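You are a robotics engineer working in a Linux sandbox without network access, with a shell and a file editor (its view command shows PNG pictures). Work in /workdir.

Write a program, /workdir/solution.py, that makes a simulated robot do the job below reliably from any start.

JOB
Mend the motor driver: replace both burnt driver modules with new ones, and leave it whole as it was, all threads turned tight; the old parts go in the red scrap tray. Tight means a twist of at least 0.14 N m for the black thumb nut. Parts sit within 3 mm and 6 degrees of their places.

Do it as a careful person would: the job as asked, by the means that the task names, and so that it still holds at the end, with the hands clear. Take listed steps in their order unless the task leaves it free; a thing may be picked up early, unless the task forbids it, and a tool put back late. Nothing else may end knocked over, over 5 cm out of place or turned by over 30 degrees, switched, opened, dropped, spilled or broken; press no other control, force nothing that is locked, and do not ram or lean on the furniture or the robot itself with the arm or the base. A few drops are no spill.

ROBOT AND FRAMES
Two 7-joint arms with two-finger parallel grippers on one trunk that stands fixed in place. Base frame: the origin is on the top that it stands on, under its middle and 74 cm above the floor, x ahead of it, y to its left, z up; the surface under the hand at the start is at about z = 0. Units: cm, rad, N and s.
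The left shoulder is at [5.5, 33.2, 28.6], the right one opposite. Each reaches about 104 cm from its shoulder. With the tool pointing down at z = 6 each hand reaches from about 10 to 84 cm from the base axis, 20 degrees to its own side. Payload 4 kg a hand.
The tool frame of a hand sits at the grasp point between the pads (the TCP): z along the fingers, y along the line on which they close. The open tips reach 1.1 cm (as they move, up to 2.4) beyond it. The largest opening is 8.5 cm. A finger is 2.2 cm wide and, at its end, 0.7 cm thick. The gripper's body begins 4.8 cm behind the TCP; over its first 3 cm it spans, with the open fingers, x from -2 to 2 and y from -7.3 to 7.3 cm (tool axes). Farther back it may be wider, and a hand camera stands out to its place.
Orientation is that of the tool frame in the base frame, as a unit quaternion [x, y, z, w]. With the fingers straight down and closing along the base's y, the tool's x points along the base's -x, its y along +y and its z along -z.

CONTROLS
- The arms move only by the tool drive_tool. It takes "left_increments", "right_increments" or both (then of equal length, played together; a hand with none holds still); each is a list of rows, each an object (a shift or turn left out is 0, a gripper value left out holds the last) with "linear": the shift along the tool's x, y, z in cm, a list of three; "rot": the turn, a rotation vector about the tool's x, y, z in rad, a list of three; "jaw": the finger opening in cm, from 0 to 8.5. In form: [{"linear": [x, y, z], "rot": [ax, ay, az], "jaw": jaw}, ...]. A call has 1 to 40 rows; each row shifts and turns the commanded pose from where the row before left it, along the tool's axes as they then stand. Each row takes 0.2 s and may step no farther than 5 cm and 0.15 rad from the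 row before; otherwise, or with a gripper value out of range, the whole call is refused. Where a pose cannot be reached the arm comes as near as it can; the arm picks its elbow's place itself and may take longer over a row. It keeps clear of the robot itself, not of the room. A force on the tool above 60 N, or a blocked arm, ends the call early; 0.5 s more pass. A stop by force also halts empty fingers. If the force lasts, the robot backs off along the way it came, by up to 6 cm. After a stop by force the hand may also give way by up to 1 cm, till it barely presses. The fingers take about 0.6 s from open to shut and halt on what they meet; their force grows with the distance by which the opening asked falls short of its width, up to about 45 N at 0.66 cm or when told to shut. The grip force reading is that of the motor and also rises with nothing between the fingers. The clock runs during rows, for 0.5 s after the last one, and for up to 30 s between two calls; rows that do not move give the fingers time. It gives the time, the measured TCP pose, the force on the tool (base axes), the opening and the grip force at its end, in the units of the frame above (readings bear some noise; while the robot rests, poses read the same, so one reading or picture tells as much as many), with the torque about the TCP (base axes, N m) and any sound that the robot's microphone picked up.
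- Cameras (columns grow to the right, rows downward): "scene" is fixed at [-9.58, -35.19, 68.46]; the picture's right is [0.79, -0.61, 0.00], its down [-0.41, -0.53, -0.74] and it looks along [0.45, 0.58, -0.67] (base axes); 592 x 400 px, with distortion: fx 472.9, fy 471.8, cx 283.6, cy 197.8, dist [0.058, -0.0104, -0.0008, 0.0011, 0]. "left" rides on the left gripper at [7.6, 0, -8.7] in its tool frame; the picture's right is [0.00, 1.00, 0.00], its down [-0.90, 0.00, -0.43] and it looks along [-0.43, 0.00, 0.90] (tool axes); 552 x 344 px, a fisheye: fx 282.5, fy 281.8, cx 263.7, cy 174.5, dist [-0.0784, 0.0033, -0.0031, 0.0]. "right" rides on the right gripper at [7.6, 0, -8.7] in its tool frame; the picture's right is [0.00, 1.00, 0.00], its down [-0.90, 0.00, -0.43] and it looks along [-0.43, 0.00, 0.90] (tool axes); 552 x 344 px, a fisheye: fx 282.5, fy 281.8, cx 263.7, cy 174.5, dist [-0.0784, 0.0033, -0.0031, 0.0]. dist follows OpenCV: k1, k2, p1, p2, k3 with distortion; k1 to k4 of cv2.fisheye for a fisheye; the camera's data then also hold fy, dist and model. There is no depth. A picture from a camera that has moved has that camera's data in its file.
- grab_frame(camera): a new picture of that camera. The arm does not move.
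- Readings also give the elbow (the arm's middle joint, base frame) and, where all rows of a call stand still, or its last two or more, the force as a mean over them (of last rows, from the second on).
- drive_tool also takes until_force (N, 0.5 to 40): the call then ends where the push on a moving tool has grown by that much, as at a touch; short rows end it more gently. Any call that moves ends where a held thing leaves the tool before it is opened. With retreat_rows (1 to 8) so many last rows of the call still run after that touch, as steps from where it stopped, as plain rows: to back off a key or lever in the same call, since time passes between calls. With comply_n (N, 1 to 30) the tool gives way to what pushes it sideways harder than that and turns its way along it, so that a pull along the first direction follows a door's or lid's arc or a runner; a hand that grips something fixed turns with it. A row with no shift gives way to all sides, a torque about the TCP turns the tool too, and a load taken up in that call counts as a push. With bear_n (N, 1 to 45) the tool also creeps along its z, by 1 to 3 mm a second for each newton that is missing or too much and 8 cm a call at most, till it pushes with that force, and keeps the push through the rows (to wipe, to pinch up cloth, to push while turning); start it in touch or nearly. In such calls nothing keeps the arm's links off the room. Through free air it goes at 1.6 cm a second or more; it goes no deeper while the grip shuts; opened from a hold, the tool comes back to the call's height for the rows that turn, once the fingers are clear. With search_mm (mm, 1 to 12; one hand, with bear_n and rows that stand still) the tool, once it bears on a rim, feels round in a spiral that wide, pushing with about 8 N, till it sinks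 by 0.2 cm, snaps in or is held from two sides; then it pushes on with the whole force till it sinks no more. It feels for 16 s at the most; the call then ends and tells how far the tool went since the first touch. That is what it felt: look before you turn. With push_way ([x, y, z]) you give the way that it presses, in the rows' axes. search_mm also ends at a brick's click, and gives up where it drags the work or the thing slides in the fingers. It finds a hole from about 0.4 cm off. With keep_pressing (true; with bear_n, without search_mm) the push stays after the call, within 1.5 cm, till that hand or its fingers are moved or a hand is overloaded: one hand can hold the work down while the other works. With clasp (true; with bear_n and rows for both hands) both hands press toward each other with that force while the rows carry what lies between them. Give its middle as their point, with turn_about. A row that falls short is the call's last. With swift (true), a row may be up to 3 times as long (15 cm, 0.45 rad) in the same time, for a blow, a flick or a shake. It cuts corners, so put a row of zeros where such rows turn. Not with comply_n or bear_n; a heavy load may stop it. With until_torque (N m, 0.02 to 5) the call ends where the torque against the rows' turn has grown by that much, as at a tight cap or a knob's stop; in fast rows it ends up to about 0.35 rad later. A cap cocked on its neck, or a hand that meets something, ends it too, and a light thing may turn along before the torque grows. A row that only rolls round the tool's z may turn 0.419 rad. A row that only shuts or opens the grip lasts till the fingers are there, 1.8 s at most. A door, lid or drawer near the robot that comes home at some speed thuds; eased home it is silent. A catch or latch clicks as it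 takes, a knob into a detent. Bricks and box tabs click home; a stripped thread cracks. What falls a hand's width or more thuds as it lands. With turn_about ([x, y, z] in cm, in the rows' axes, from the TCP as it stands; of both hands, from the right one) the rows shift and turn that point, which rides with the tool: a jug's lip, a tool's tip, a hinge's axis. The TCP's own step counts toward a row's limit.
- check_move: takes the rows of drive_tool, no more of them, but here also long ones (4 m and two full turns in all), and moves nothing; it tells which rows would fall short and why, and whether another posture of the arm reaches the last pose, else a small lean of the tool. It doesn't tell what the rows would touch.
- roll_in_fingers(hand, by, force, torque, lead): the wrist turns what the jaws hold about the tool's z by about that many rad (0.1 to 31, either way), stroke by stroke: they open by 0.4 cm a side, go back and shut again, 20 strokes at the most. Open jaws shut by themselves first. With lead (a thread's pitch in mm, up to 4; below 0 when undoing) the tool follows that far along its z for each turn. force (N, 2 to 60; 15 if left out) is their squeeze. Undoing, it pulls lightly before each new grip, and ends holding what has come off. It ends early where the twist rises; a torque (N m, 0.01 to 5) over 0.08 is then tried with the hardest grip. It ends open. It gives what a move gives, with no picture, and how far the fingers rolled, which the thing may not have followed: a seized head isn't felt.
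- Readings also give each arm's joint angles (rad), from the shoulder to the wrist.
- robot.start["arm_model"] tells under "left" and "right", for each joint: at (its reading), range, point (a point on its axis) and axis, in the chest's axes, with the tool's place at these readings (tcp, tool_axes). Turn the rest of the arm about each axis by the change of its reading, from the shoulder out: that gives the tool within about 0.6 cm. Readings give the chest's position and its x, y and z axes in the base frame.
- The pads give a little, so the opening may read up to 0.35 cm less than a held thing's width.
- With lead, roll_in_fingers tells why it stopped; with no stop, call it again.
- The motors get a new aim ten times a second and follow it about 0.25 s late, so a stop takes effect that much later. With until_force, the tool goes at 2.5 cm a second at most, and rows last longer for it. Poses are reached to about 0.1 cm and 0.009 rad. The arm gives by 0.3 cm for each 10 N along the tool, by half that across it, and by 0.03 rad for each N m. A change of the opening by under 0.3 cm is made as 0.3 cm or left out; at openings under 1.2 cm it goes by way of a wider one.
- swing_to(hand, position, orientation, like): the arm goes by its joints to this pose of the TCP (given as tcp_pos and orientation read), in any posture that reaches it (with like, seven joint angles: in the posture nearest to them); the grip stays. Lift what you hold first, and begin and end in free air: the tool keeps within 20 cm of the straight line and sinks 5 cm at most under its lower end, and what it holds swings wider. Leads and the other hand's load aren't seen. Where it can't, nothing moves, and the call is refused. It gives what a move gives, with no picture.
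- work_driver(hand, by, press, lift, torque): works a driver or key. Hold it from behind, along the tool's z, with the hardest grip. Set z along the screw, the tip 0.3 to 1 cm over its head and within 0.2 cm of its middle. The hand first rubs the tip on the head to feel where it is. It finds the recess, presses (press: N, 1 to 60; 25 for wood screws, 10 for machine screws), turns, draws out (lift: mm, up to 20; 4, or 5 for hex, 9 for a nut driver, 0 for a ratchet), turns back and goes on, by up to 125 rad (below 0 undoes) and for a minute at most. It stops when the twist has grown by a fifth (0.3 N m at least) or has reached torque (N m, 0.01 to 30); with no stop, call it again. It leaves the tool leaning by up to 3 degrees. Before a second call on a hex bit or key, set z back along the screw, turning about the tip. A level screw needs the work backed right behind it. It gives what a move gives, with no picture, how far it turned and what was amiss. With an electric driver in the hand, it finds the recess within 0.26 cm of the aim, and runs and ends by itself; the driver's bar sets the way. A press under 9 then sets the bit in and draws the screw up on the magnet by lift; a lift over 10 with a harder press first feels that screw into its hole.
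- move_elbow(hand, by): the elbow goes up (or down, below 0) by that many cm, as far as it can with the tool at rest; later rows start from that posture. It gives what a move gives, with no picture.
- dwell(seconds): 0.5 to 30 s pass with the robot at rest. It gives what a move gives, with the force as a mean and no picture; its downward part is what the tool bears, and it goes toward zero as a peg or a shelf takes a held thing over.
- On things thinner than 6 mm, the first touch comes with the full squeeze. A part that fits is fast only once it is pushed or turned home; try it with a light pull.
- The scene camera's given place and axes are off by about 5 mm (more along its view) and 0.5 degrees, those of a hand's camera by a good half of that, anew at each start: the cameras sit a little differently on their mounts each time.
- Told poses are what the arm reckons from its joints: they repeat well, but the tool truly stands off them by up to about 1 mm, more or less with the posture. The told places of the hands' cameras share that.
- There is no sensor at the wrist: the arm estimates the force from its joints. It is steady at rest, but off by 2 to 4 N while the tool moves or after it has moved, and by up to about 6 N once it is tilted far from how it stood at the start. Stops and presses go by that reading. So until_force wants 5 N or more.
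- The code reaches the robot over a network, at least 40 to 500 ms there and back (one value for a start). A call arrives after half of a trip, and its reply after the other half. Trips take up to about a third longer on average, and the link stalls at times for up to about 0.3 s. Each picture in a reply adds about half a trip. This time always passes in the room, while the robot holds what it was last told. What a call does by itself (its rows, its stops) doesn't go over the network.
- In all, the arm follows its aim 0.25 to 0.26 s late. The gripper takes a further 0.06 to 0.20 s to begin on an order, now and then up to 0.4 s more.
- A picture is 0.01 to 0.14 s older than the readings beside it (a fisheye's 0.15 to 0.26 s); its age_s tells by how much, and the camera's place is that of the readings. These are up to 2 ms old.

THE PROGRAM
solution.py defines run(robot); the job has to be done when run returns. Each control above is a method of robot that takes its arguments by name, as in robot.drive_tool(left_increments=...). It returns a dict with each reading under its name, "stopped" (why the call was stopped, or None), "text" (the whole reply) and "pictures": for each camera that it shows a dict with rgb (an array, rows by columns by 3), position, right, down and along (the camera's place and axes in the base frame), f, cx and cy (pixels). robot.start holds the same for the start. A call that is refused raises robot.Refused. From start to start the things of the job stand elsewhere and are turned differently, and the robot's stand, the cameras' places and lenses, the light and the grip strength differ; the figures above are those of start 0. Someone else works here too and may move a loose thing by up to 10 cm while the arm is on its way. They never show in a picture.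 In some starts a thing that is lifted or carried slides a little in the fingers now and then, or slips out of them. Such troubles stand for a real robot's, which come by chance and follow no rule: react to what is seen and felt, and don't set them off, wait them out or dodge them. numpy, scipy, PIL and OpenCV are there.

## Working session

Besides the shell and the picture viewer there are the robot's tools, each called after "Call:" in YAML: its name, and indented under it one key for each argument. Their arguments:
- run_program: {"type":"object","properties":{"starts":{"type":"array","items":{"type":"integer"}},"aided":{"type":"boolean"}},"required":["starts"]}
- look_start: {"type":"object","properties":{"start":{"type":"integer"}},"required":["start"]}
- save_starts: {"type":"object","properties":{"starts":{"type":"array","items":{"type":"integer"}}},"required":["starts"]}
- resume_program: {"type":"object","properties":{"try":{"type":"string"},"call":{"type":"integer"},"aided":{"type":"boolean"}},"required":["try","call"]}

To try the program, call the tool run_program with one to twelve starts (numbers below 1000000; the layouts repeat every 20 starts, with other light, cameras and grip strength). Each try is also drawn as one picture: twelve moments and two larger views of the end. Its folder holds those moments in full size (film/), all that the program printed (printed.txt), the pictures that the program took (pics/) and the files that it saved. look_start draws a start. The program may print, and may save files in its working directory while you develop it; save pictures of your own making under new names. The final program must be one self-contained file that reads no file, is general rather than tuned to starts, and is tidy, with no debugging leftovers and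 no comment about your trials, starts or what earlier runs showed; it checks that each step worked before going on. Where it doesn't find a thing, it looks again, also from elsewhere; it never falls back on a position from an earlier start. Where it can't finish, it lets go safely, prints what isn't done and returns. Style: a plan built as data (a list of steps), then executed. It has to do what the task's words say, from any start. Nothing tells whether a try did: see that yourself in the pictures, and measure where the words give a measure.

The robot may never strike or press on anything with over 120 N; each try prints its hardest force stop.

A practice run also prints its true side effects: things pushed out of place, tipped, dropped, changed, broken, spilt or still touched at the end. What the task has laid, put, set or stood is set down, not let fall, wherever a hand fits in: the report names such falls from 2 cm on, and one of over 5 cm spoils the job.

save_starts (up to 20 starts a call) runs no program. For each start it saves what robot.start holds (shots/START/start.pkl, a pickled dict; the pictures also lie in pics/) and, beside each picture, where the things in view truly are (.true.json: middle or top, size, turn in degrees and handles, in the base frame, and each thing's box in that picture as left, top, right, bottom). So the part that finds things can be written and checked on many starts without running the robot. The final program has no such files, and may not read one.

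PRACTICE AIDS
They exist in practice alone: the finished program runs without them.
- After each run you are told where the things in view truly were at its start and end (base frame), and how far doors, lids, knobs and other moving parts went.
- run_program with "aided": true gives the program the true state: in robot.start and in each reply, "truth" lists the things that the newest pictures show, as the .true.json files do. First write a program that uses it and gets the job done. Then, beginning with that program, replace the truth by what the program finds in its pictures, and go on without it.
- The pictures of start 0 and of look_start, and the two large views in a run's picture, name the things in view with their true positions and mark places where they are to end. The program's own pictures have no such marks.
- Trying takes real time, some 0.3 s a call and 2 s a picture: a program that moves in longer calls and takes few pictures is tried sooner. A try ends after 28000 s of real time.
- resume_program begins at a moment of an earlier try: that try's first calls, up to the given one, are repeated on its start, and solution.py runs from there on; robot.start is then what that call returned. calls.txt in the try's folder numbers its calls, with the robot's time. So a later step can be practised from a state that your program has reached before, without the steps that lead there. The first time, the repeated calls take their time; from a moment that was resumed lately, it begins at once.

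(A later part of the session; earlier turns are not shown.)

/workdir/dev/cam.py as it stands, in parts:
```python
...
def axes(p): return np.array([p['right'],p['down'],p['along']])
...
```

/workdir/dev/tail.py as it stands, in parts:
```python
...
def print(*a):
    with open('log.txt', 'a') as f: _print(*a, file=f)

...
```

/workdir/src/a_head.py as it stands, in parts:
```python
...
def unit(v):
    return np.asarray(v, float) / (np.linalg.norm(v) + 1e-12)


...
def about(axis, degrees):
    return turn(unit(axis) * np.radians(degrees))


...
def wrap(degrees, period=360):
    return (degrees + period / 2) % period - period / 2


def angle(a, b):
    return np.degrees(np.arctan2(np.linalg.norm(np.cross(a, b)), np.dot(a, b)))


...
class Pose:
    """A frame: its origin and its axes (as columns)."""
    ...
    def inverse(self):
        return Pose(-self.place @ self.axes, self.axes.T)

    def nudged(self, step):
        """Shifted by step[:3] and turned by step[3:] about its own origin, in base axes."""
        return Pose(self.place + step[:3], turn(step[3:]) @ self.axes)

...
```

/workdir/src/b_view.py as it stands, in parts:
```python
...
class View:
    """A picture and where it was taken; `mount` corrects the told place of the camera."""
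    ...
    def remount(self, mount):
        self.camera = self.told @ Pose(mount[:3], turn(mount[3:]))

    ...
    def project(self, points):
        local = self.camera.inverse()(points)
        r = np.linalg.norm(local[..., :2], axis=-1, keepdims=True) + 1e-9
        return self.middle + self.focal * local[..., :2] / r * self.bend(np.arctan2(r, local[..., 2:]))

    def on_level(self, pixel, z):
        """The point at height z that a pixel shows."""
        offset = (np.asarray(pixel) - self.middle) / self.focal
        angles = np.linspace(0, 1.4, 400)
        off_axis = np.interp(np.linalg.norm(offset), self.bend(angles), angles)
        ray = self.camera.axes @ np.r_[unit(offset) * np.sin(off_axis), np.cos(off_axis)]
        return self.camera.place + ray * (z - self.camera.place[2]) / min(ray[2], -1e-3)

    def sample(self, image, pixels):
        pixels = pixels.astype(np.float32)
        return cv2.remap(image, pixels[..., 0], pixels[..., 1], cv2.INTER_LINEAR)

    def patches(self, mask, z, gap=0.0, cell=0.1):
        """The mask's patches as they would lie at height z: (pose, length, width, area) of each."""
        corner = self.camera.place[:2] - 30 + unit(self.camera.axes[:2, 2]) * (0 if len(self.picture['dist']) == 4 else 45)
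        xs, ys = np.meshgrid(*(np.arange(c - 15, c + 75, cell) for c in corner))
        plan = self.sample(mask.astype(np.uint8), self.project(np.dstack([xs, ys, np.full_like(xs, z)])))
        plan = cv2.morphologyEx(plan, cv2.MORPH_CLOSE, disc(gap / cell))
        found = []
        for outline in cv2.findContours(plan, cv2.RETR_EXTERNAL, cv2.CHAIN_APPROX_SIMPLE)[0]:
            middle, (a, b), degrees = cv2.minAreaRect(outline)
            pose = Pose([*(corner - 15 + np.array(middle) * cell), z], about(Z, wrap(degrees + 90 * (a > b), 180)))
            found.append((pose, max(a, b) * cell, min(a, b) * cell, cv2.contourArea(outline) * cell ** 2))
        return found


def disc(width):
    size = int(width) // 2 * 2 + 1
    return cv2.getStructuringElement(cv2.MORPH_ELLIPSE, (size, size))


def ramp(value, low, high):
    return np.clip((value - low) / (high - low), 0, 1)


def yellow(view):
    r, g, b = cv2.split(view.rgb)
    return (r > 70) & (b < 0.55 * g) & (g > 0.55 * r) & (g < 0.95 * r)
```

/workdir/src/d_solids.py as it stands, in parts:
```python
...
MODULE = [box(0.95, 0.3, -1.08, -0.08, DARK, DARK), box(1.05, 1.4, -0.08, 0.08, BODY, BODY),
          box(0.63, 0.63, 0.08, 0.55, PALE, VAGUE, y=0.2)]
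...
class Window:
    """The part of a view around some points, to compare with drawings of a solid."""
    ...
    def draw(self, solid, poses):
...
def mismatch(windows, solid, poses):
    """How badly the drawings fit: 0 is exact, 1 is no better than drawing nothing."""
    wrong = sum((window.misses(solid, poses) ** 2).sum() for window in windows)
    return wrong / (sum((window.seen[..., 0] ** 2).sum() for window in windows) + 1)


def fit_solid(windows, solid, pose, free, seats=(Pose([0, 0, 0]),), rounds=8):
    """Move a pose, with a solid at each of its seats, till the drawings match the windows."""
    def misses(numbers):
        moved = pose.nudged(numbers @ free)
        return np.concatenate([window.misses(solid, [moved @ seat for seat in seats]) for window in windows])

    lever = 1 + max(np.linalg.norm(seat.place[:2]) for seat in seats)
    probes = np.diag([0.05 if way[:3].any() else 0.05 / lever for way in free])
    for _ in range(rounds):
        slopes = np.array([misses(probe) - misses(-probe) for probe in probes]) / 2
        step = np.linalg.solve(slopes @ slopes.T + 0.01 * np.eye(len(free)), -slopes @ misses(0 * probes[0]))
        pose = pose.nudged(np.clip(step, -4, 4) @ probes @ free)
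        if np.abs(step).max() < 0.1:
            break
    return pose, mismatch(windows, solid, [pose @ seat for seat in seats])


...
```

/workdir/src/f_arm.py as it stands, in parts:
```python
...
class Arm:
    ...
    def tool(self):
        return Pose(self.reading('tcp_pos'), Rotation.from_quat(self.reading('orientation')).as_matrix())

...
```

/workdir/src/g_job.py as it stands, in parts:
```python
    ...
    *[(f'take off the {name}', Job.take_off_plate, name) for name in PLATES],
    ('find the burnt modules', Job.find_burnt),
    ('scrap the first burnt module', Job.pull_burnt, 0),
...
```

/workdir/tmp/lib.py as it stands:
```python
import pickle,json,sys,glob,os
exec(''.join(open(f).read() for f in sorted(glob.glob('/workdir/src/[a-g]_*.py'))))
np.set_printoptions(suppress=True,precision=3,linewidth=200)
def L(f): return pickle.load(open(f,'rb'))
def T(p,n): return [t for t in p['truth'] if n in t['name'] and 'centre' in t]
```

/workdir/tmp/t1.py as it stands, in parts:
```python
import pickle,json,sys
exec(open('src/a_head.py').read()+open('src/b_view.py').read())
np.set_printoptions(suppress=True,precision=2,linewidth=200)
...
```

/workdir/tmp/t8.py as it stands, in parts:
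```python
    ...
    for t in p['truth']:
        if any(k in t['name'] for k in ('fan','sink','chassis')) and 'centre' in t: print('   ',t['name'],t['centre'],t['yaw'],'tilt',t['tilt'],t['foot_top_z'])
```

View /workdir/tmp/m.png

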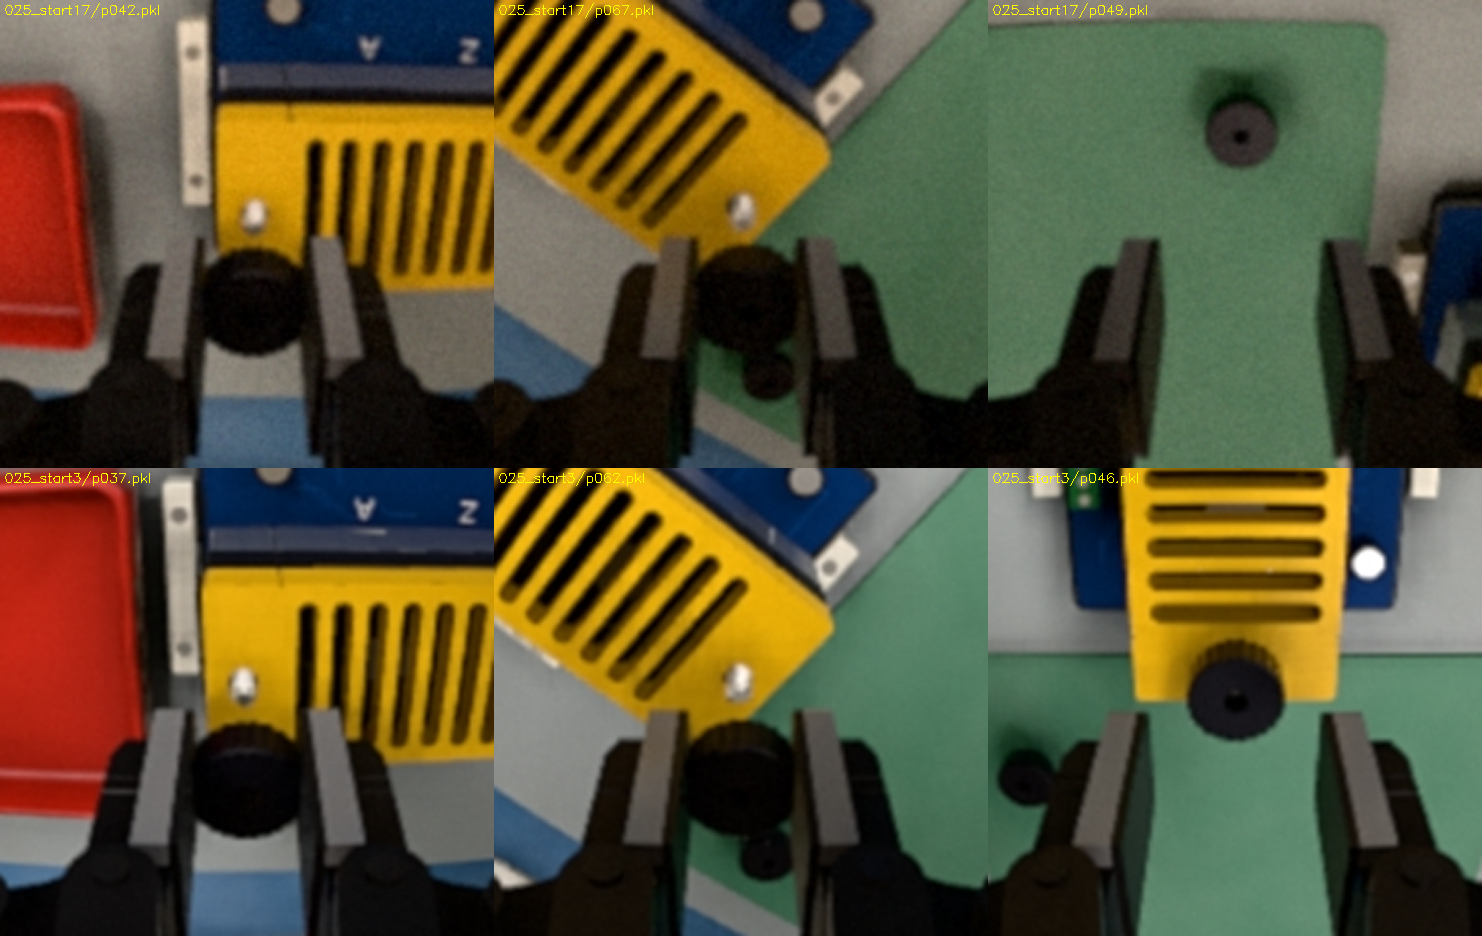

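```bash
cd /workdir && cat > tmp/t10.py <<'E'
exec(open('tmp/lib.py').read())
rows=[]
for f,z in (('17/p099',6.6),('17/p105',10.1),('17/p118',5.4),('17/p124',10.7),('3/p119',10.7),('3/p113',5.4)):
    p=L(f'runs/025_start{f}.pkl'); v=View(p,p['mount']); site=Pose(*p['site'])
    ys,xs=np.meshgrid(np.arange(-10,10,0.0125),np.arange(-3,3,0.025*0.5))
    im=v.sample(v.rgb,v.project(site(np.dstack([xs,ys,np.full_like(xs,z)])))).astype(np.uint8)
    im=cv2.resize(im,None,fx=0.5,fy=0.5)[:,:,::-1].copy()
    g=im.mean(axis=2)
    if 'p099' in f or 'p105' in f:
        n,lab,st,ce=cv2.connectedComponentsWithStats((g>110).astype(np.uint8))
        print(f,[(np.round([c[0]*0.025-10,c[1]*0.025-3],2),round(2*np.sqrt(s[4]/np.pi)*0.025,2)) for c,s in zip(ce,st) if 1000<s[4]<4000])
    else:
        prof=g[:,200:500].mean(axis=1); d=np.gradient(cv2.GaussianBlur(prof[:,None],(0,0),1.5)[:,0])
        print(f,'x edges',[round(i*0.025-3,2)*1 for i in range(1,len(d)-1) if abs(d[i])>3 and abs(d[i])>=max(abs(d[i-1]),abs(d[i+1]))])
        prof=g[50:190].mean(axis=0); d=np.gradient(cv2.GaussianBlur(prof[:,None],(0,0),1.5)[:,0])
        print(f,'y edges',[round(i*0.025-10,2)*1 for i in range(1,len(d)-1) if abs(d[i])>3 and abs(d[i])>=max(abs(d[i-1]),abs(d[i+1]))])
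    rows.append(im)
cv2.imwrite('tmp/m.png',np.vstack([np.hstack(rows[i:i+2]) for i in (0,2,4)]))
E
python3 tmp/t10.py
```

```text
17/p099 [(array([-4.55, -0.06]), np.float64(1.36)), (array([ 0.01, -0.04]), np.float64(1.4)), (array([ 4.59, -0.03]), np.float64(1.33)), (array([ 8.93, -0.17]), np.float64(1.12))]
17/p105 [(array([-3.72, -2.89]), np.float64(1.35)), (array([-4.6, -0. ]), np.float64(1.32)), (array([-0.06,  0.  ]), np.float64(1.32)), (array([4.5, 0. ]), np.float64(1.34))]
17/p118 x edges [-2.25, -2.02, -1.72, -1.5, -1.2, -0.98, -0.67, -0.45, -0.12, 0.08, 0.4, 0.6, 0.93, 1.15, 1.45, 1.67, 1.98, 2.23]
17/p118 y edges [-9.45, -8.78, -8.57, -6.95, 7.0, 8.65]
17/p124 x edges [-2.6, -2.2, -2.02, -1.67, -1.47, -1.15, -0.95, -0.6, -0.42, -0.07, 0.1, 0.45, 0.62, 0.98, 1.15, 1.5, 1.67, 2.03, 2.23, 2.58]
17/p124 y edges [-9.85, -8.9, -7.92, -6.95, 6.98, 7.73]
3/p119 x edges [-2.88, -2.48, -2.2, -2.05, -1.67, -1.52, -1.15, -0.98, -0.62, -0.45, -0.07, 0.08, 0.43, 0.6, 0.98, 1.15, 1.33, 1.5, 1.67, 1.83, 2.03, 2.23, 2.48, 2.88]
3/p119 y edges [-9.28, -9.07, -8.72, -8.03, -6.95, 7.12, 8.93]
3/p113 x edges [-2.23, -2.02, -1.7, -1.5, -1.17, -0.98, -0.62, -0.45, -0.1, 0.08, 0.43, 0.62, 0.93, 1.15, 1.48, 1.67, 2.0, 2.2]
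3/p113 y edges [-9.95, -9.43, -8.8, -8.6, -6.95, 7.0]
```

View /workdir/tmp/m.png

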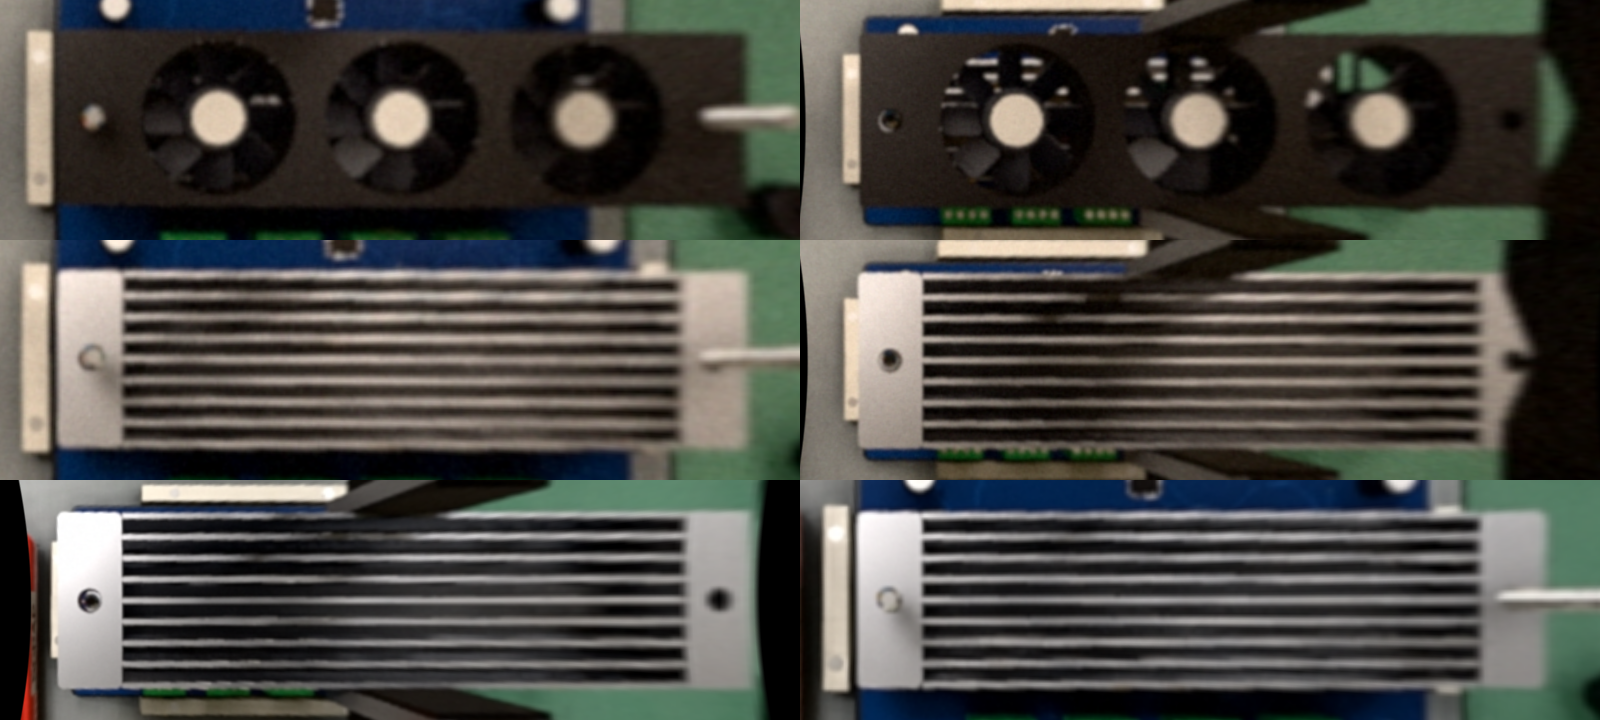

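```bash
cd /workdir && cp -r src tmp/src_v025 && python3 - <<'E'
import re
b=open('src/b_view.py').read()
i=b.index('    def on_level'); j=b.index('    def sample')
b=b[:i]+b[j:]
i=b.index('    def patches'); j=b.index('def disc')
b=b[:i]+'''    def plan(self, image, z, cell):
        """The image as a map of the level z, and the place of that map's first cell."""
        ahead = 0 if len(self.picture['dist']) == 4 else 45
        corner = self.camera.place[:2] + unit(self.camera.axes[:2, 2]) * ahead - 45
        xs, ys = np.meshgrid(*(np.arange(c, c + 90, cell) for c in corner))
        return self.sample(image, self.project(np.dstack([xs, ys, np.full_like(xs, z)]))), corner

    def patches(self, mask, z, gap=0.2, cell=0.1):
        """The mask's patches as they would lie at height z: (pose, length, width, area) of each."""
        plan, corner = self.plan(mask.astype(np.uint8), z, cell)
        plan = cv2.morphologyEx(plan, cv2.MORPH_CLOSE, disc(gap / cell))
        found = []
        for outline in cv2.findContours(plan, cv2.RETR_EXTERNAL, cv2.CHAIN_APPROX_SIMPLE)[0]:
            middle, (a, b), degrees = cv2.minAreaRect(outline)
            pose = Pose([*(corner + np.array(middle) * cell), z], about(Z, wrap(degrees + 90 * (a > b), 180)))
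            found.append((pose, max(a, b) * cell, min(a, b) * cell, cv2.contourArea(outline) * cell ** 2))
        return found


'''+b[j:]
b=b[:b.index('def yellow')].rstrip()+'\n'
open('src/b_view.py','w').write(b)
E
cat > src/c_edges.py <<'E'


# ---------------------------------------------------------------- plates, by their edges

# The ways in which a fit may move a thing: rows of (shift, turn) in base axes.
ANY_WAY = np.eye(6)
SLIDE, SLIDE_AND_RISE = ANY_WAY[[0, 1, 5]], ANY_WAY[[0, 1, 2, 5]]


def between_fingers(tool):
    x, y, z = tool.axes.T
    return np.array([[*x, 0, 0, 0], [*z, 0, 0, 0], [0, 0, 0, *y]])


class Edges:
    """For marks on a thing (point, normal): where the image falls most steeply along each normal."""

    def __init__(self, view, image, pose, marks, reach):
        points, normals = (np.array(a, float) for a in zip(*marks))
        offsets = np.arange(-reach, reach + 0.01, 0.02)
        pixels = view.project(pose(points[:, None] + normals[:, None] * offsets[:, None]))
        fall = -np.gradient(cv2.GaussianBlur(view.sample(image, pixels), (0, 0), 2.5, sigmaY=0.01), axis=1)
        best, steepest = fall.argmax(axis=1), fall.max(axis=1)
        inside = ((pixels > 2) & (pixels < np.array(image.shape[::-1]) - 3)).all(axis=(1, 2))
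        clear = inside & (best > 0) & (best < len(offsets) - 1) & (steepest > max(0.6, 0.2 * np.median(steepest)))
        tangent = view.project(pose(points + 0.05 * np.cross(Z, normals))) - view.project(pose(points))
        across = tangent[:, ::-1] * [1, -1]
        across *= 2 * reach / (across * (pixels[:, -1] - pixels[:, 0])).sum(axis=1, keepdims=True)
        self.view, self.points, self.across = view, points[clear], across[clear]
        self.pixels = pixels[np.arange(len(best)), best][clear]
        self.in_sight = max(inside.sum(), len(marks) * 0.7)

    def gaps(self, pose):
        return ((self.view.project(pose(self.points)) - self.pixels) * self.across).sum(axis=1)

    def share(self, pose):
        return (np.abs(self.gaps(pose)) < 0.08).sum() / self.in_sight


def fit_edges(view, image, pose, marks, reaches, free):
    """Move a pose till its marks lie on edges of the image; also gives the share that do."""
    for reach in reaches:
        edges = Edges(view, image, pose, marks, reach)
        step = least_squares(lambda v: np.r_[edges.gaps(pose.nudged(v @ free)), 0.03 * v],
                             np.zeros(len(free)), loss='cauchy', f_scale=reach / 5, max_nfev=15).x
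        pose = pose.nudged(step @ free)
    return pose, edges.share(pose)


def spokes(count):
    return [about(Z, 360 * k / count) @ X for k in range(count)]


class Plate:
    """A plate that sits on the two studs. Its origin is the middle of its top, its y runs along it."""
    HALF_X, HALF_Y = 2.2, 8.6
    name, thickness, top, piled = '', 0, 0, 0   # `top` on the studs, `piled` when set aside

    def rim(self, view, pose):
        """Marks on those sides of the top under which no wall shows."""
        eye = pose.inverse()(view.camera.place)
        marks = [([s * self.HALF_X, y, 0], s * X) for s in (-1, 1) for y in np.linspace(-8, 8, 33)]
        marks += [([x, s * self.HALF_Y, 0], s * Y) for s in (-1, 1) for x in np.linspace(-1.9, 1.9, 20)]
        return [(point, normal) for point, normal in marks if (eye - point) @ normal < 0.3]

    def image(self, view):
        return view.rgb.mean(axis=2)

    def fit(self, view, guess, free, doubt=0.0):
        """Fit the plate, beginning at several places within `doubt` of the guess: its patterns repeat."""
        image, marks = self.image(view), self.marks(view, guess)
        shifts = np.arange(-doubt, doubt + 0.1, 0.25)
        starts = [guess @ Pose([x, y, 0]) for x in shifts for y in shifts]
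        starts.sort(key=lambda start: -Edges(view, image, start, marks, 0.25).share(start))
        return max((fit_edges(view, image, start, marks, (0.34, 0.34, 0.25, 0.16), free) for start in starts[:8]),
                   key=lambda fit: fit[1])

    def spot(self, view, z, cell=0.25):
        """Where on the level z the view looks most like this plate, and how much."""
        plan, corner = view.plan(self.feature(view), z, cell)
        grid = np.dstack(np.meshgrid(*[np.arange(-40, 41) * cell] * 2))
        best = (Pose([0, 0, z]), -np.inf)
        for yaw in range(-90, 90, 3):
            pattern = self.pattern(*np.abs(grid @ about(Z, yaw)[:2, :2]).transpose(2, 0, 1)).astype(np.float32)
            pattern = np.where(pattern > 0, pattern / pattern[pattern > 0].sum(), -pattern / pattern[pattern < 0].sum())
            _, score, _, cells = cv2.minMaxLoc(cv2.matchTemplate(plan, pattern, cv2.TM_CCORR))
            if score > best[1]:
                best = (Pose([*(corner + (np.array(cells) + 40) * cell), z], about(Z, yaw)), score)
        return best


class Guard(Plate):
    name, thickness, top, piled = 'fan guard', 0.9, 7.5, 1.9
    SLOTS = np.arange(-9, 10) * 0.72

    def image(self, view):
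        return 2 * view.rgb[..., 0] - view.rgb[..., 2]

    def marks(self, view, pose):
        return (self.rim(view, pose) + [([s * 1.75, y, 0], -s * X) for y in self.SLOTS for s in (-1, 1)]
                + [([x, y + s * 0.19, 0], -s * Y) for y in self.SLOTS for s in (-1, 1) for x in (-1.1, 0, 1.1)])

    def feature(self, view):
        r, g, b = cv2.split(view.rgb)
        yellow = (r > 70) & (b < 0.55 * g) & (g > 0.55 * r) & (g < 0.95 * r)
        return cv2.morphologyEx(yellow.astype(np.float32), cv2.MORPH_CLOSE, disc(9))

    def pattern(self, x, y):
        return 2 * ((x < 2.3) & (y < 8.7)) - 1 * ((x < 3.8) & (y < 9.7))


class Fan(Plate):
    name, thickness, top, piled = 'fan block', 1.2, 6.6, 3.1

    def marks(self, view, pose):
        return [(y * Y + 0.68 * spoke, spoke) for y in (-4.55, 0, 4.55) for spoke in spokes(20)]

    def feature(self, view):
        return ramp(view.rgb.min(axis=2), 40, 110)

    def pattern(self, x, y):
        from_hub = np.hypot(x, np.minimum(y, np.abs(y - 4.55)))
        return 1 * (from_hub < 0.55) - 1 * ((from_hub > 1) & (x < 2) & (y < 7))


class Sink(Plate):
    name, thickness, top, piled = 'heat sink', 1.8, 5.4, 4.9
    FINS = np.arange(-4, 5) * 0.5275

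    def marks(self, view, pose):
        return ([([x + s * 0.1, y, 0], s * X) for x in self.FINS for s in (-1, 1) for y in (-6, -3, 3, 6)]
                + [([x + 0.26, s * 6.98, 0], -s * Y) for x in self.FINS[:-1] for s in (-1, 1)] * 3 + self.rim(view, pose)[::2])

    def feature(self, view):
        grey = view.rgb.min(axis=2)
        return ramp(cv2.blur(np.abs(grey - cv2.GaussianBlur(grey, (0, 0), 3)), (5, 5)), 4, 16)

    def pattern(self, x, y):
        return 2 * ((x < 2.3) & (y < 7.1)) - 1 * ((x < 3.8) & (y < 8.6))


GUARD, FAN, SINK = Guard(), Fan(), Sink()


def fit_mount(views, poses):
    """The camera's true seat on the hand: the one with which all views agree on the guard's pose."""
    start = Pose([*poses[0].place[:2], GUARD.top], about(Z, poses[0].yaw))
    numbers = np.zeros(9)

    def guard(numbers):
        for view in views:
            view.remount(numbers[:6])
        return start.nudged(numbers[6:] @ SLIDE)

    def gaps(numbers):
        pose = guard(numbers)
        return np.concatenate([seen.gaps(pose) for seen in edges])

    for softness in (0.3, 0.05, 0.03):
        edges = [Edges(view, GUARD.image(view), pose, GUARD.marks(view, pose), 0.2) for view, pose in zip(views, poses)]
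        numbers = least_squares(gaps, numbers, loss='soft_l1', f_scale=softness, x_scale='jac').x
        poses = [guard(numbers)] * len(views)
    return numbers[:6], poses[0], min(seen.share(poses[0]) for seen in edges)
E
cat > tmp/t11.py <<'E'
exec(open('tmp/lib.py').read().replace('[a-g]','[a-f]'))
import time as tm
s=sys.argv[1]
for f in sorted(glob.glob(f'runs/025_start{s}/p*.pkl')):
    p=L(f)
    if not any(k in p['step'] for k in ('fan','sink','tray','find the burnt')): continue
    v=View(p,p['mount'])
    tops=[]
    for pl in (GUARD,FAN,SINK):
        t=T(p,pl.name)
        if t: tops.append((pl,t[0]))
    for pl,t in tops:
        z=t['foot_top_z'][1]
        covered=any(o is not t and abs(o['centre'][0]-t['centre'][0])<2 and o['centre'][2]>t['centre'][2] for _,o in tops)
        t0=tm.time()
        g,sc=pl.spot(v,z+0.5); t1=tm.time()
        q,sh=pl.fit(v,g,SLIDE_AND_RISE,0.75)
        tr=np.array([*t['centre'][:2],z])
        print(f[-8:-4],f'{pl.name:10s}','cov' if covered else '   ',f'z {z:4.1f} spot {sc:.2f}',np.round(g.place-tr,1)[:2],round(g.yaw),'fit',np.round(q.place-tr,2),f'{q.yaw:.1f} share {sh:.2f}  {t1-t0:.1f}s {tm.time()-t1:.1f}s')
E
nproc; python3 tmp/t11.py 17 > tmp/o17.txt & python3 tmp/t11.py 3 > tmp/o3.txt; wait; grep -v cov tmp/o17.txt; echo; grep cov tmp/o17.txt tmp/o3.txt | awk '{print $(NF-2)}' | sort -n | tail -5
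```

```text
2
p078 fan guard      z  7.5 spot 0.86 [ 0.2 -0.2] 0 fit [0.09 0.01 0.03] -0.0 share 1.00  0.4s 0.7s
p080 fan guard      z  7.5 spot 0.86 [ 0.4 -0.3] 0 fit [ 0.12  0.01 -0.  ] -0.1 share 0.99  0.2s 0.6s
p086 fan guard      z  9.8 spot 0.85 [-0.  -0.7] 0 fit [ 0.13  0.01 -0.02] -0.1 share 0.99  0.2s 0.7s
p092 fan guard      z  1.9 spot 0.89 [ 0.2 -0.4] 0 fit [ 0.14  0.02 -0.01] -0.2 share 1.00  0.2s 0.2s
p092 fan block      z  6.6 spot 0.88 [ 0.5 -0.2] 0 fit [ 0.21 -0.08  0.12] -0.2 share 1.00  0.1s 0.3s
p094 fan guard      z  1.9 spot 0.90 [ 0.1 -0.1] 0 fit [ 0.14  0.   -0.02] -0.1 share 1.00  0.1s 0.2s
p094 fan block      z  6.6 spot 0.89 [0.4 0. ] 0 fit [ 0.26 -0.03  0.14] -0.1 share 1.00  0.1s 0.2s
p097 fan guard      z  1.9 spot 0.50 [-13.2 -36.8] 0 fit [-12.77 -32.79   2.25] -2.5 share 0.31  0.2s 0.6s
p097 fan block      z  6.6 spot 0.92 [ 0.1 -0.2] 0 fit [ 0.1  -0.05  0.09] -0.2 share 1.00  0.1s 0.2s
p099 fan guard      z  1.9 spot 0.74 [-0.3 -0.2] 0 fit [ 0.14 -0.02  0.05] -0.4 share 0.77  0.1s 0.3s
p099 fan block      z  6.6 spot 0.94 [-0.  -0.3] 0 fit [ 0.09 -0.11  0.08] -0.3 share 1.00  0.4s 0.9s
p105 fan guard      z  1.9 spot 0.90 [-0.3 -0.1] 0 fit [ 0.12 -0.   -0.01] -0.3 share 0.95  0.1s 0.2s
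p105 fan block      z 10.1 spot 0.82 [ 0.1 -0.5] 0 fit [ 0.04 -0.11 -0.03] -0.1 share 1.00  0.1s 0.2s
p111 fan block      z  3.1 spot 0.95 [ 0.1 -0.4] 0 fit [ 0.07 -0.08  0.06] -0.1 share 1.00  0.2s 0.5s
p111 heat sink      z  5.4 spot 0.66 [ 0.5 -2.2] 0 fit [ 0.21 -2.41  0.16] -0.2 share 0.73  0.3s 0.6s
p113 fan block      z  3.1 spot 0.95 [-0.  -0.1] 0 fit [ 0.07 -0.03  0.1 ] -0.1 share 1.00  0.2s 0.2s
p113 heat sink      z  5.4 spot 0.61 [ 0.6 -1.5] 0 fit [ 0.83 -0.82  0.35] -0.2 share 0.52  0.1s 0.6s
p116 fan block      z  3.1 spot 0.65 [-3.5 -7.9] 12 fit [-4.08 -8.09  0.19] 13.8 share 0.51  0.1s 0.7s
p116 heat sink      z  5.4 spot 0.53 [0.1 1.5] 0 fit [0.14 0.64 0.29] -0.1 share 0.71  0.3s 0.7s
p118 fan block      z  3.1 spot 0.80 [-0.1 -4.9] 3 fit [-0.04 -4.71  0.13] -0.1 share 0.75  0.1s 0.2s
p118 heat sink      z  5.4 spot 0.52 [ 0. -0.] 0 fit [ 0.1  -0.04 -0.02] -0.2 share 0.98  0.1s 0.2s
p124 fan block      z  3.1 spot 0.97 [-0.2 -0.4] 0 fit [-0.03 -0.15  0.11] -0.2 share 1.00  0.2s 0.3s
p124 heat sink      z 10.7 spot 0.66 [-0.1  0.2] 0 fit [ 0.04 -0.04 -0.04] -0.1 share 0.85  0.1s 0.2s
p130 heat sink      z  4.9 spot 0.61 [ 0.  -0.3] 0 fit [ 0.04  0.   -0.09] -0.1 share 0.98  0.2s 0.5s
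p132 heat sink      z  4.9 spot 0.60 [ 0.3 -0.2] 0 fit [ 0.04 -0.05 -0.04] -0.1 share 1.00  0.1s 0.2s
p135 heat sink      z  4.9 spot 0.50 [-2.3  0. ] -9 fit [-1.6  -0.29  0.29] -10.1 share 0.56  0.1s 0.3s
p339 heat sink      z  4.9 spot 0.63 [ 0.2 -0. ] 0 fit [ 0.06 -0.04 -0.03] -0.1 share 0.99  0.2s 0.2s
p341 heat sink      z  4.9 spot 0.63 [ 0.1 -0. ] 0 fit [ 0.06 -0.03 -0.1 ] -0.1 share 0.98  0.1s 0.2s
p348 fan block      z  3.1 spot 0.98 [-0.2 -0.4] 0 fit [-0.01 -0.14  0.12] -0.4 share 1.00  0.1s 0.2s
p348 heat sink      z 10.7 spot 0.66 [-0.1  0.3] 0 fit [ 0.09  0.03 -0.04] -0.1 share 0.86  0.2s 0.8s
p350 fan block      z  3.1 spot 0.79 [-0.4 -5.1] 0 fit [-0.08 -4.72  0.07] -0.2 share 0.75  0.1s 0.2s
p350 heat sink      z  5.7 spot 0.61 [-34.5  17.1] 30 fit [-41.97  22.13  -2.03] 28.6 share 0.12  0.1s 0.3s
p353 fan block      z  3.1 spot 0.98 [-0.3 -0.3] 0 fit [-0.   -0.13  0.12] -0.3 share 1.00  0.1s 0.2s
p353 heat sink      z  5.8 spot 0.53 [0.1 0.3] 0 fit [ 0.13  0.03 -0.38] -0.2 share 0.96  0.1s 0.2s
p355 fan block      z  3.1 spot 0.98 [ 0.1 -0.1] 0 fit [ 0.09 -0.02  0.07] -0.1 share 1.00  0.1s 0.2s
p355 heat sink      z  5.8 spot 0.64 [ 0.8 -1.4] 0 fit [ 1.29 -0.38  0.68] -0.7 share 0.66  0.1s 0.2s
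p357 fan block      z  3.1 spot 0.97 [ 0.2 -0.2] 0 fit [ 0.1  -0.08  0.09] -0.2 share 1.00  0.1s 0.3s
p357 heat sink      z  5.8 spot 0.66 [ 0.6 -2. ] 0 fit [ 1.02 -2.64  0.36] -0.8 share 0.65  0.1s 0.2s
p364 fan guard      z  1.9 spot 0.86 [-0.1 -0.1] 0 fit [ 0.15 -0.01 -0.01] -0.4 share 0.94  0.1s 0.2s
p364 fan block      z  9.5 spot 0.85 [ 0.1 -0.4] 0 fit [ 0.13 -0.04 -0.03] -0.2 share 1.00  0.1s 0.4s
p366 fan guard      z  1.9 spot 0.81 [-0.3 -0.7] 0 fit [ 0.16 -0.74 -0.01] -0.4 share 0.87  0.1s 0.2s
p366 fan block      z  8.8 spot 0.84 [-0.1 -4.9] -3 fit [ 0.05 -4.61 -0.11] -0.2 share 0.76  0.1s 0.2s
p366 heat sink      z  7.3 spot 0.59 [35.4 11.7] -51 fit [37.68 12.22  0.39] -53.1 share 0.17  0.1s 0.3s

0.63
0.64
0.65
0.65
0.70
```

```bash
cd /workdir && sed -i 's/(-4.55, 0, 4.55)/(-4.575, 0, 4.575)/; s/np.abs(y - 4.55)/np.abs(y - 4.575)/' src/c_edges.py && python3 - <<'E'
d=open('src/d_solids.py').read()
d=d.replace('''def fit_solid(windows, solid, pose, free, seats=(Pose([0, 0, 0]),), rounds=8):
    """Move a pose, with a solid at each of its seats, till the drawings match the windows."""
    def misses(numbers):
        moved = pose.nudged(numbers @ free)
        return np.concatenate([window.misses(solid, [moved @ seat for seat in seats]) for window in windows])
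''','''def fit_solid(windows, solid, pose, free, seats=(Pose([0, 0, 0]),), behind=(), rounds=8):
    """Move a pose, with a solid at each of its seats, till the drawings match the windows.

    `behind` holds the poses of like solids that stay where they are."""
    def scene(pose):
        return [*behind, *(pose @ seat for seat in seats)]

    def misses(numbers):
        return np.concatenate([window.misses(solid, scene(pose.nudged(numbers @ free))) for window in windows])
''').replace("mismatch(windows, solid, [pose @ seat for seat in seats])","mismatch(windows, solid, scene(pose))")
open('src/d_solids.py','w').write(d)
E
cat > tmp/t12.py <<'E'
exec(open('tmp/lib.py').read().replace('[a-g]','[a-f]'))
ims=[]
def seat(y): return Pose([0,y,3.08],about(Z,-90))
for s in (0,9,3,17):
    lines=open(f'runs/025_start{s}/log.txt').read().split('\n')
    k=0
    for a,b in zip(lines,lines[1:]):
        if b.startswith('in hand'):
            p=L(f'runs/025_start{s}/p{int(a.split()[0]):03d}.pkl'); v=View(p,p['mount']); site=Pose(*p['site']); tool=Pose(p['tcp'],p['R'])
            held=Pose(tool([0,0,1.75]),site.axes@about(Z,-90))
            sound=[4.5,-1.5]+[1.5]*k; k+=1
            w=Window(v,held.place,1.9,module_looks)
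            beh=[site@seat(y) for y in sound]
            tr=[t for t in T(p,'red driver module') if t['centre'][2]>4][0]
            for free in (between_fingers(tool),between_fingers(tool)[:2],between_fingers(tool)[1:2]):
                q,wr=fit_solid([w],MODULE,held,free,behind=beh)
                print(s,(tool.inverse()@q).place,round(angle(q.axes[:,2],Z),1),round(wr,2),'| true',tool.inverse()(np.array(tr['centre'])+[0,0,0.27]),tr['tilt'])
            h,wd=w.seen.shape[:2]
            im=np.hstack([v.rgb[w.low[1]:w.low[1]+h,w.low[0]:w.low[0]+wd]/255,w.seen,w.draw(MODULE,beh+[q])])
            ims.append(cv2.resize((im*255).astype(np.uint8),(720,240))[:,:,::-1])
cv2.imwrite('tmp/m.png',np.vstack([np.hstack(ims[i:i+2]) for i in (0,2,4)]))
E
python3 tmp/t12.py
```

```text
0 [-0.504 -0.     2.682] 14.8 1.21 | true [ 0.023 -0.062  1.76 ] 0
0 [-0.711 -0.     2.717] 0.0 1.25 | true [ 0.023 -0.062  1.76 ] 0
0 [ 0.    -0.     1.726] 0.0 1.45 | true [ 0.023 -0.062  1.76 ] 0
9 [-0.77   0.     3.161] 21.3 1.48 | true [-0.093  0.026  1.75 ] 0
9 [-0.961 -0.     3.037] 0.0 1.59 | true [-0.093  0.026  1.75 ] 0
9 [ 0.    -0.     1.654] 0.0 1.96 | true [-0.093  0.026  1.75 ] 0
3 [-0.277 -0.     2.437] 0.8 0.8 | true [-0.04 -0.14  2.  ] 0
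3 [-0.281 -0.     2.454] 0.0 0.8 | true [-0.04 -0.14  2.  ] 0
3 [0.    0.    2.033] 0.0 0.84 | true [-0.04 -0.14  2.  ] 0
3 [-0.569 -0.     2.343] 1.5 1.55 | true [-0.07   0.035  1.73 ] 1
3 [-0.588  0.     2.386] 0.0 1.55 | true [-0.07   0.035  1.73 ] 1
3 [-0.    -0.     1.601] 0.0 1.75 | true [-0.07   0.035  1.73 ] 1
17 [-0.843  0.     2.699] 4.5 0.6 | true [-0.1    0.176  1.72 ] 0
17 [-0.794  0.     2.7  ] 0.0 0.6 | true [-0.1    0.176  1.72 ] 0
17 [0.    0.    1.514] 0.0 0.77 | true [-0.1    0.176  1.72 ] 0
17 [-0.475 -0.     2.41 ] 4.5 1.27 | true [-0.022 -0.078  1.75 ] 1
17 [-0.637  0.     2.6  ] 0.0 1.27 | true [-0.022 -0.078  1.75 ] 1
17 [-0.     0.     1.717] 0.0 1.49 | true [-0.022 -0.078  1.75 ] 1
```

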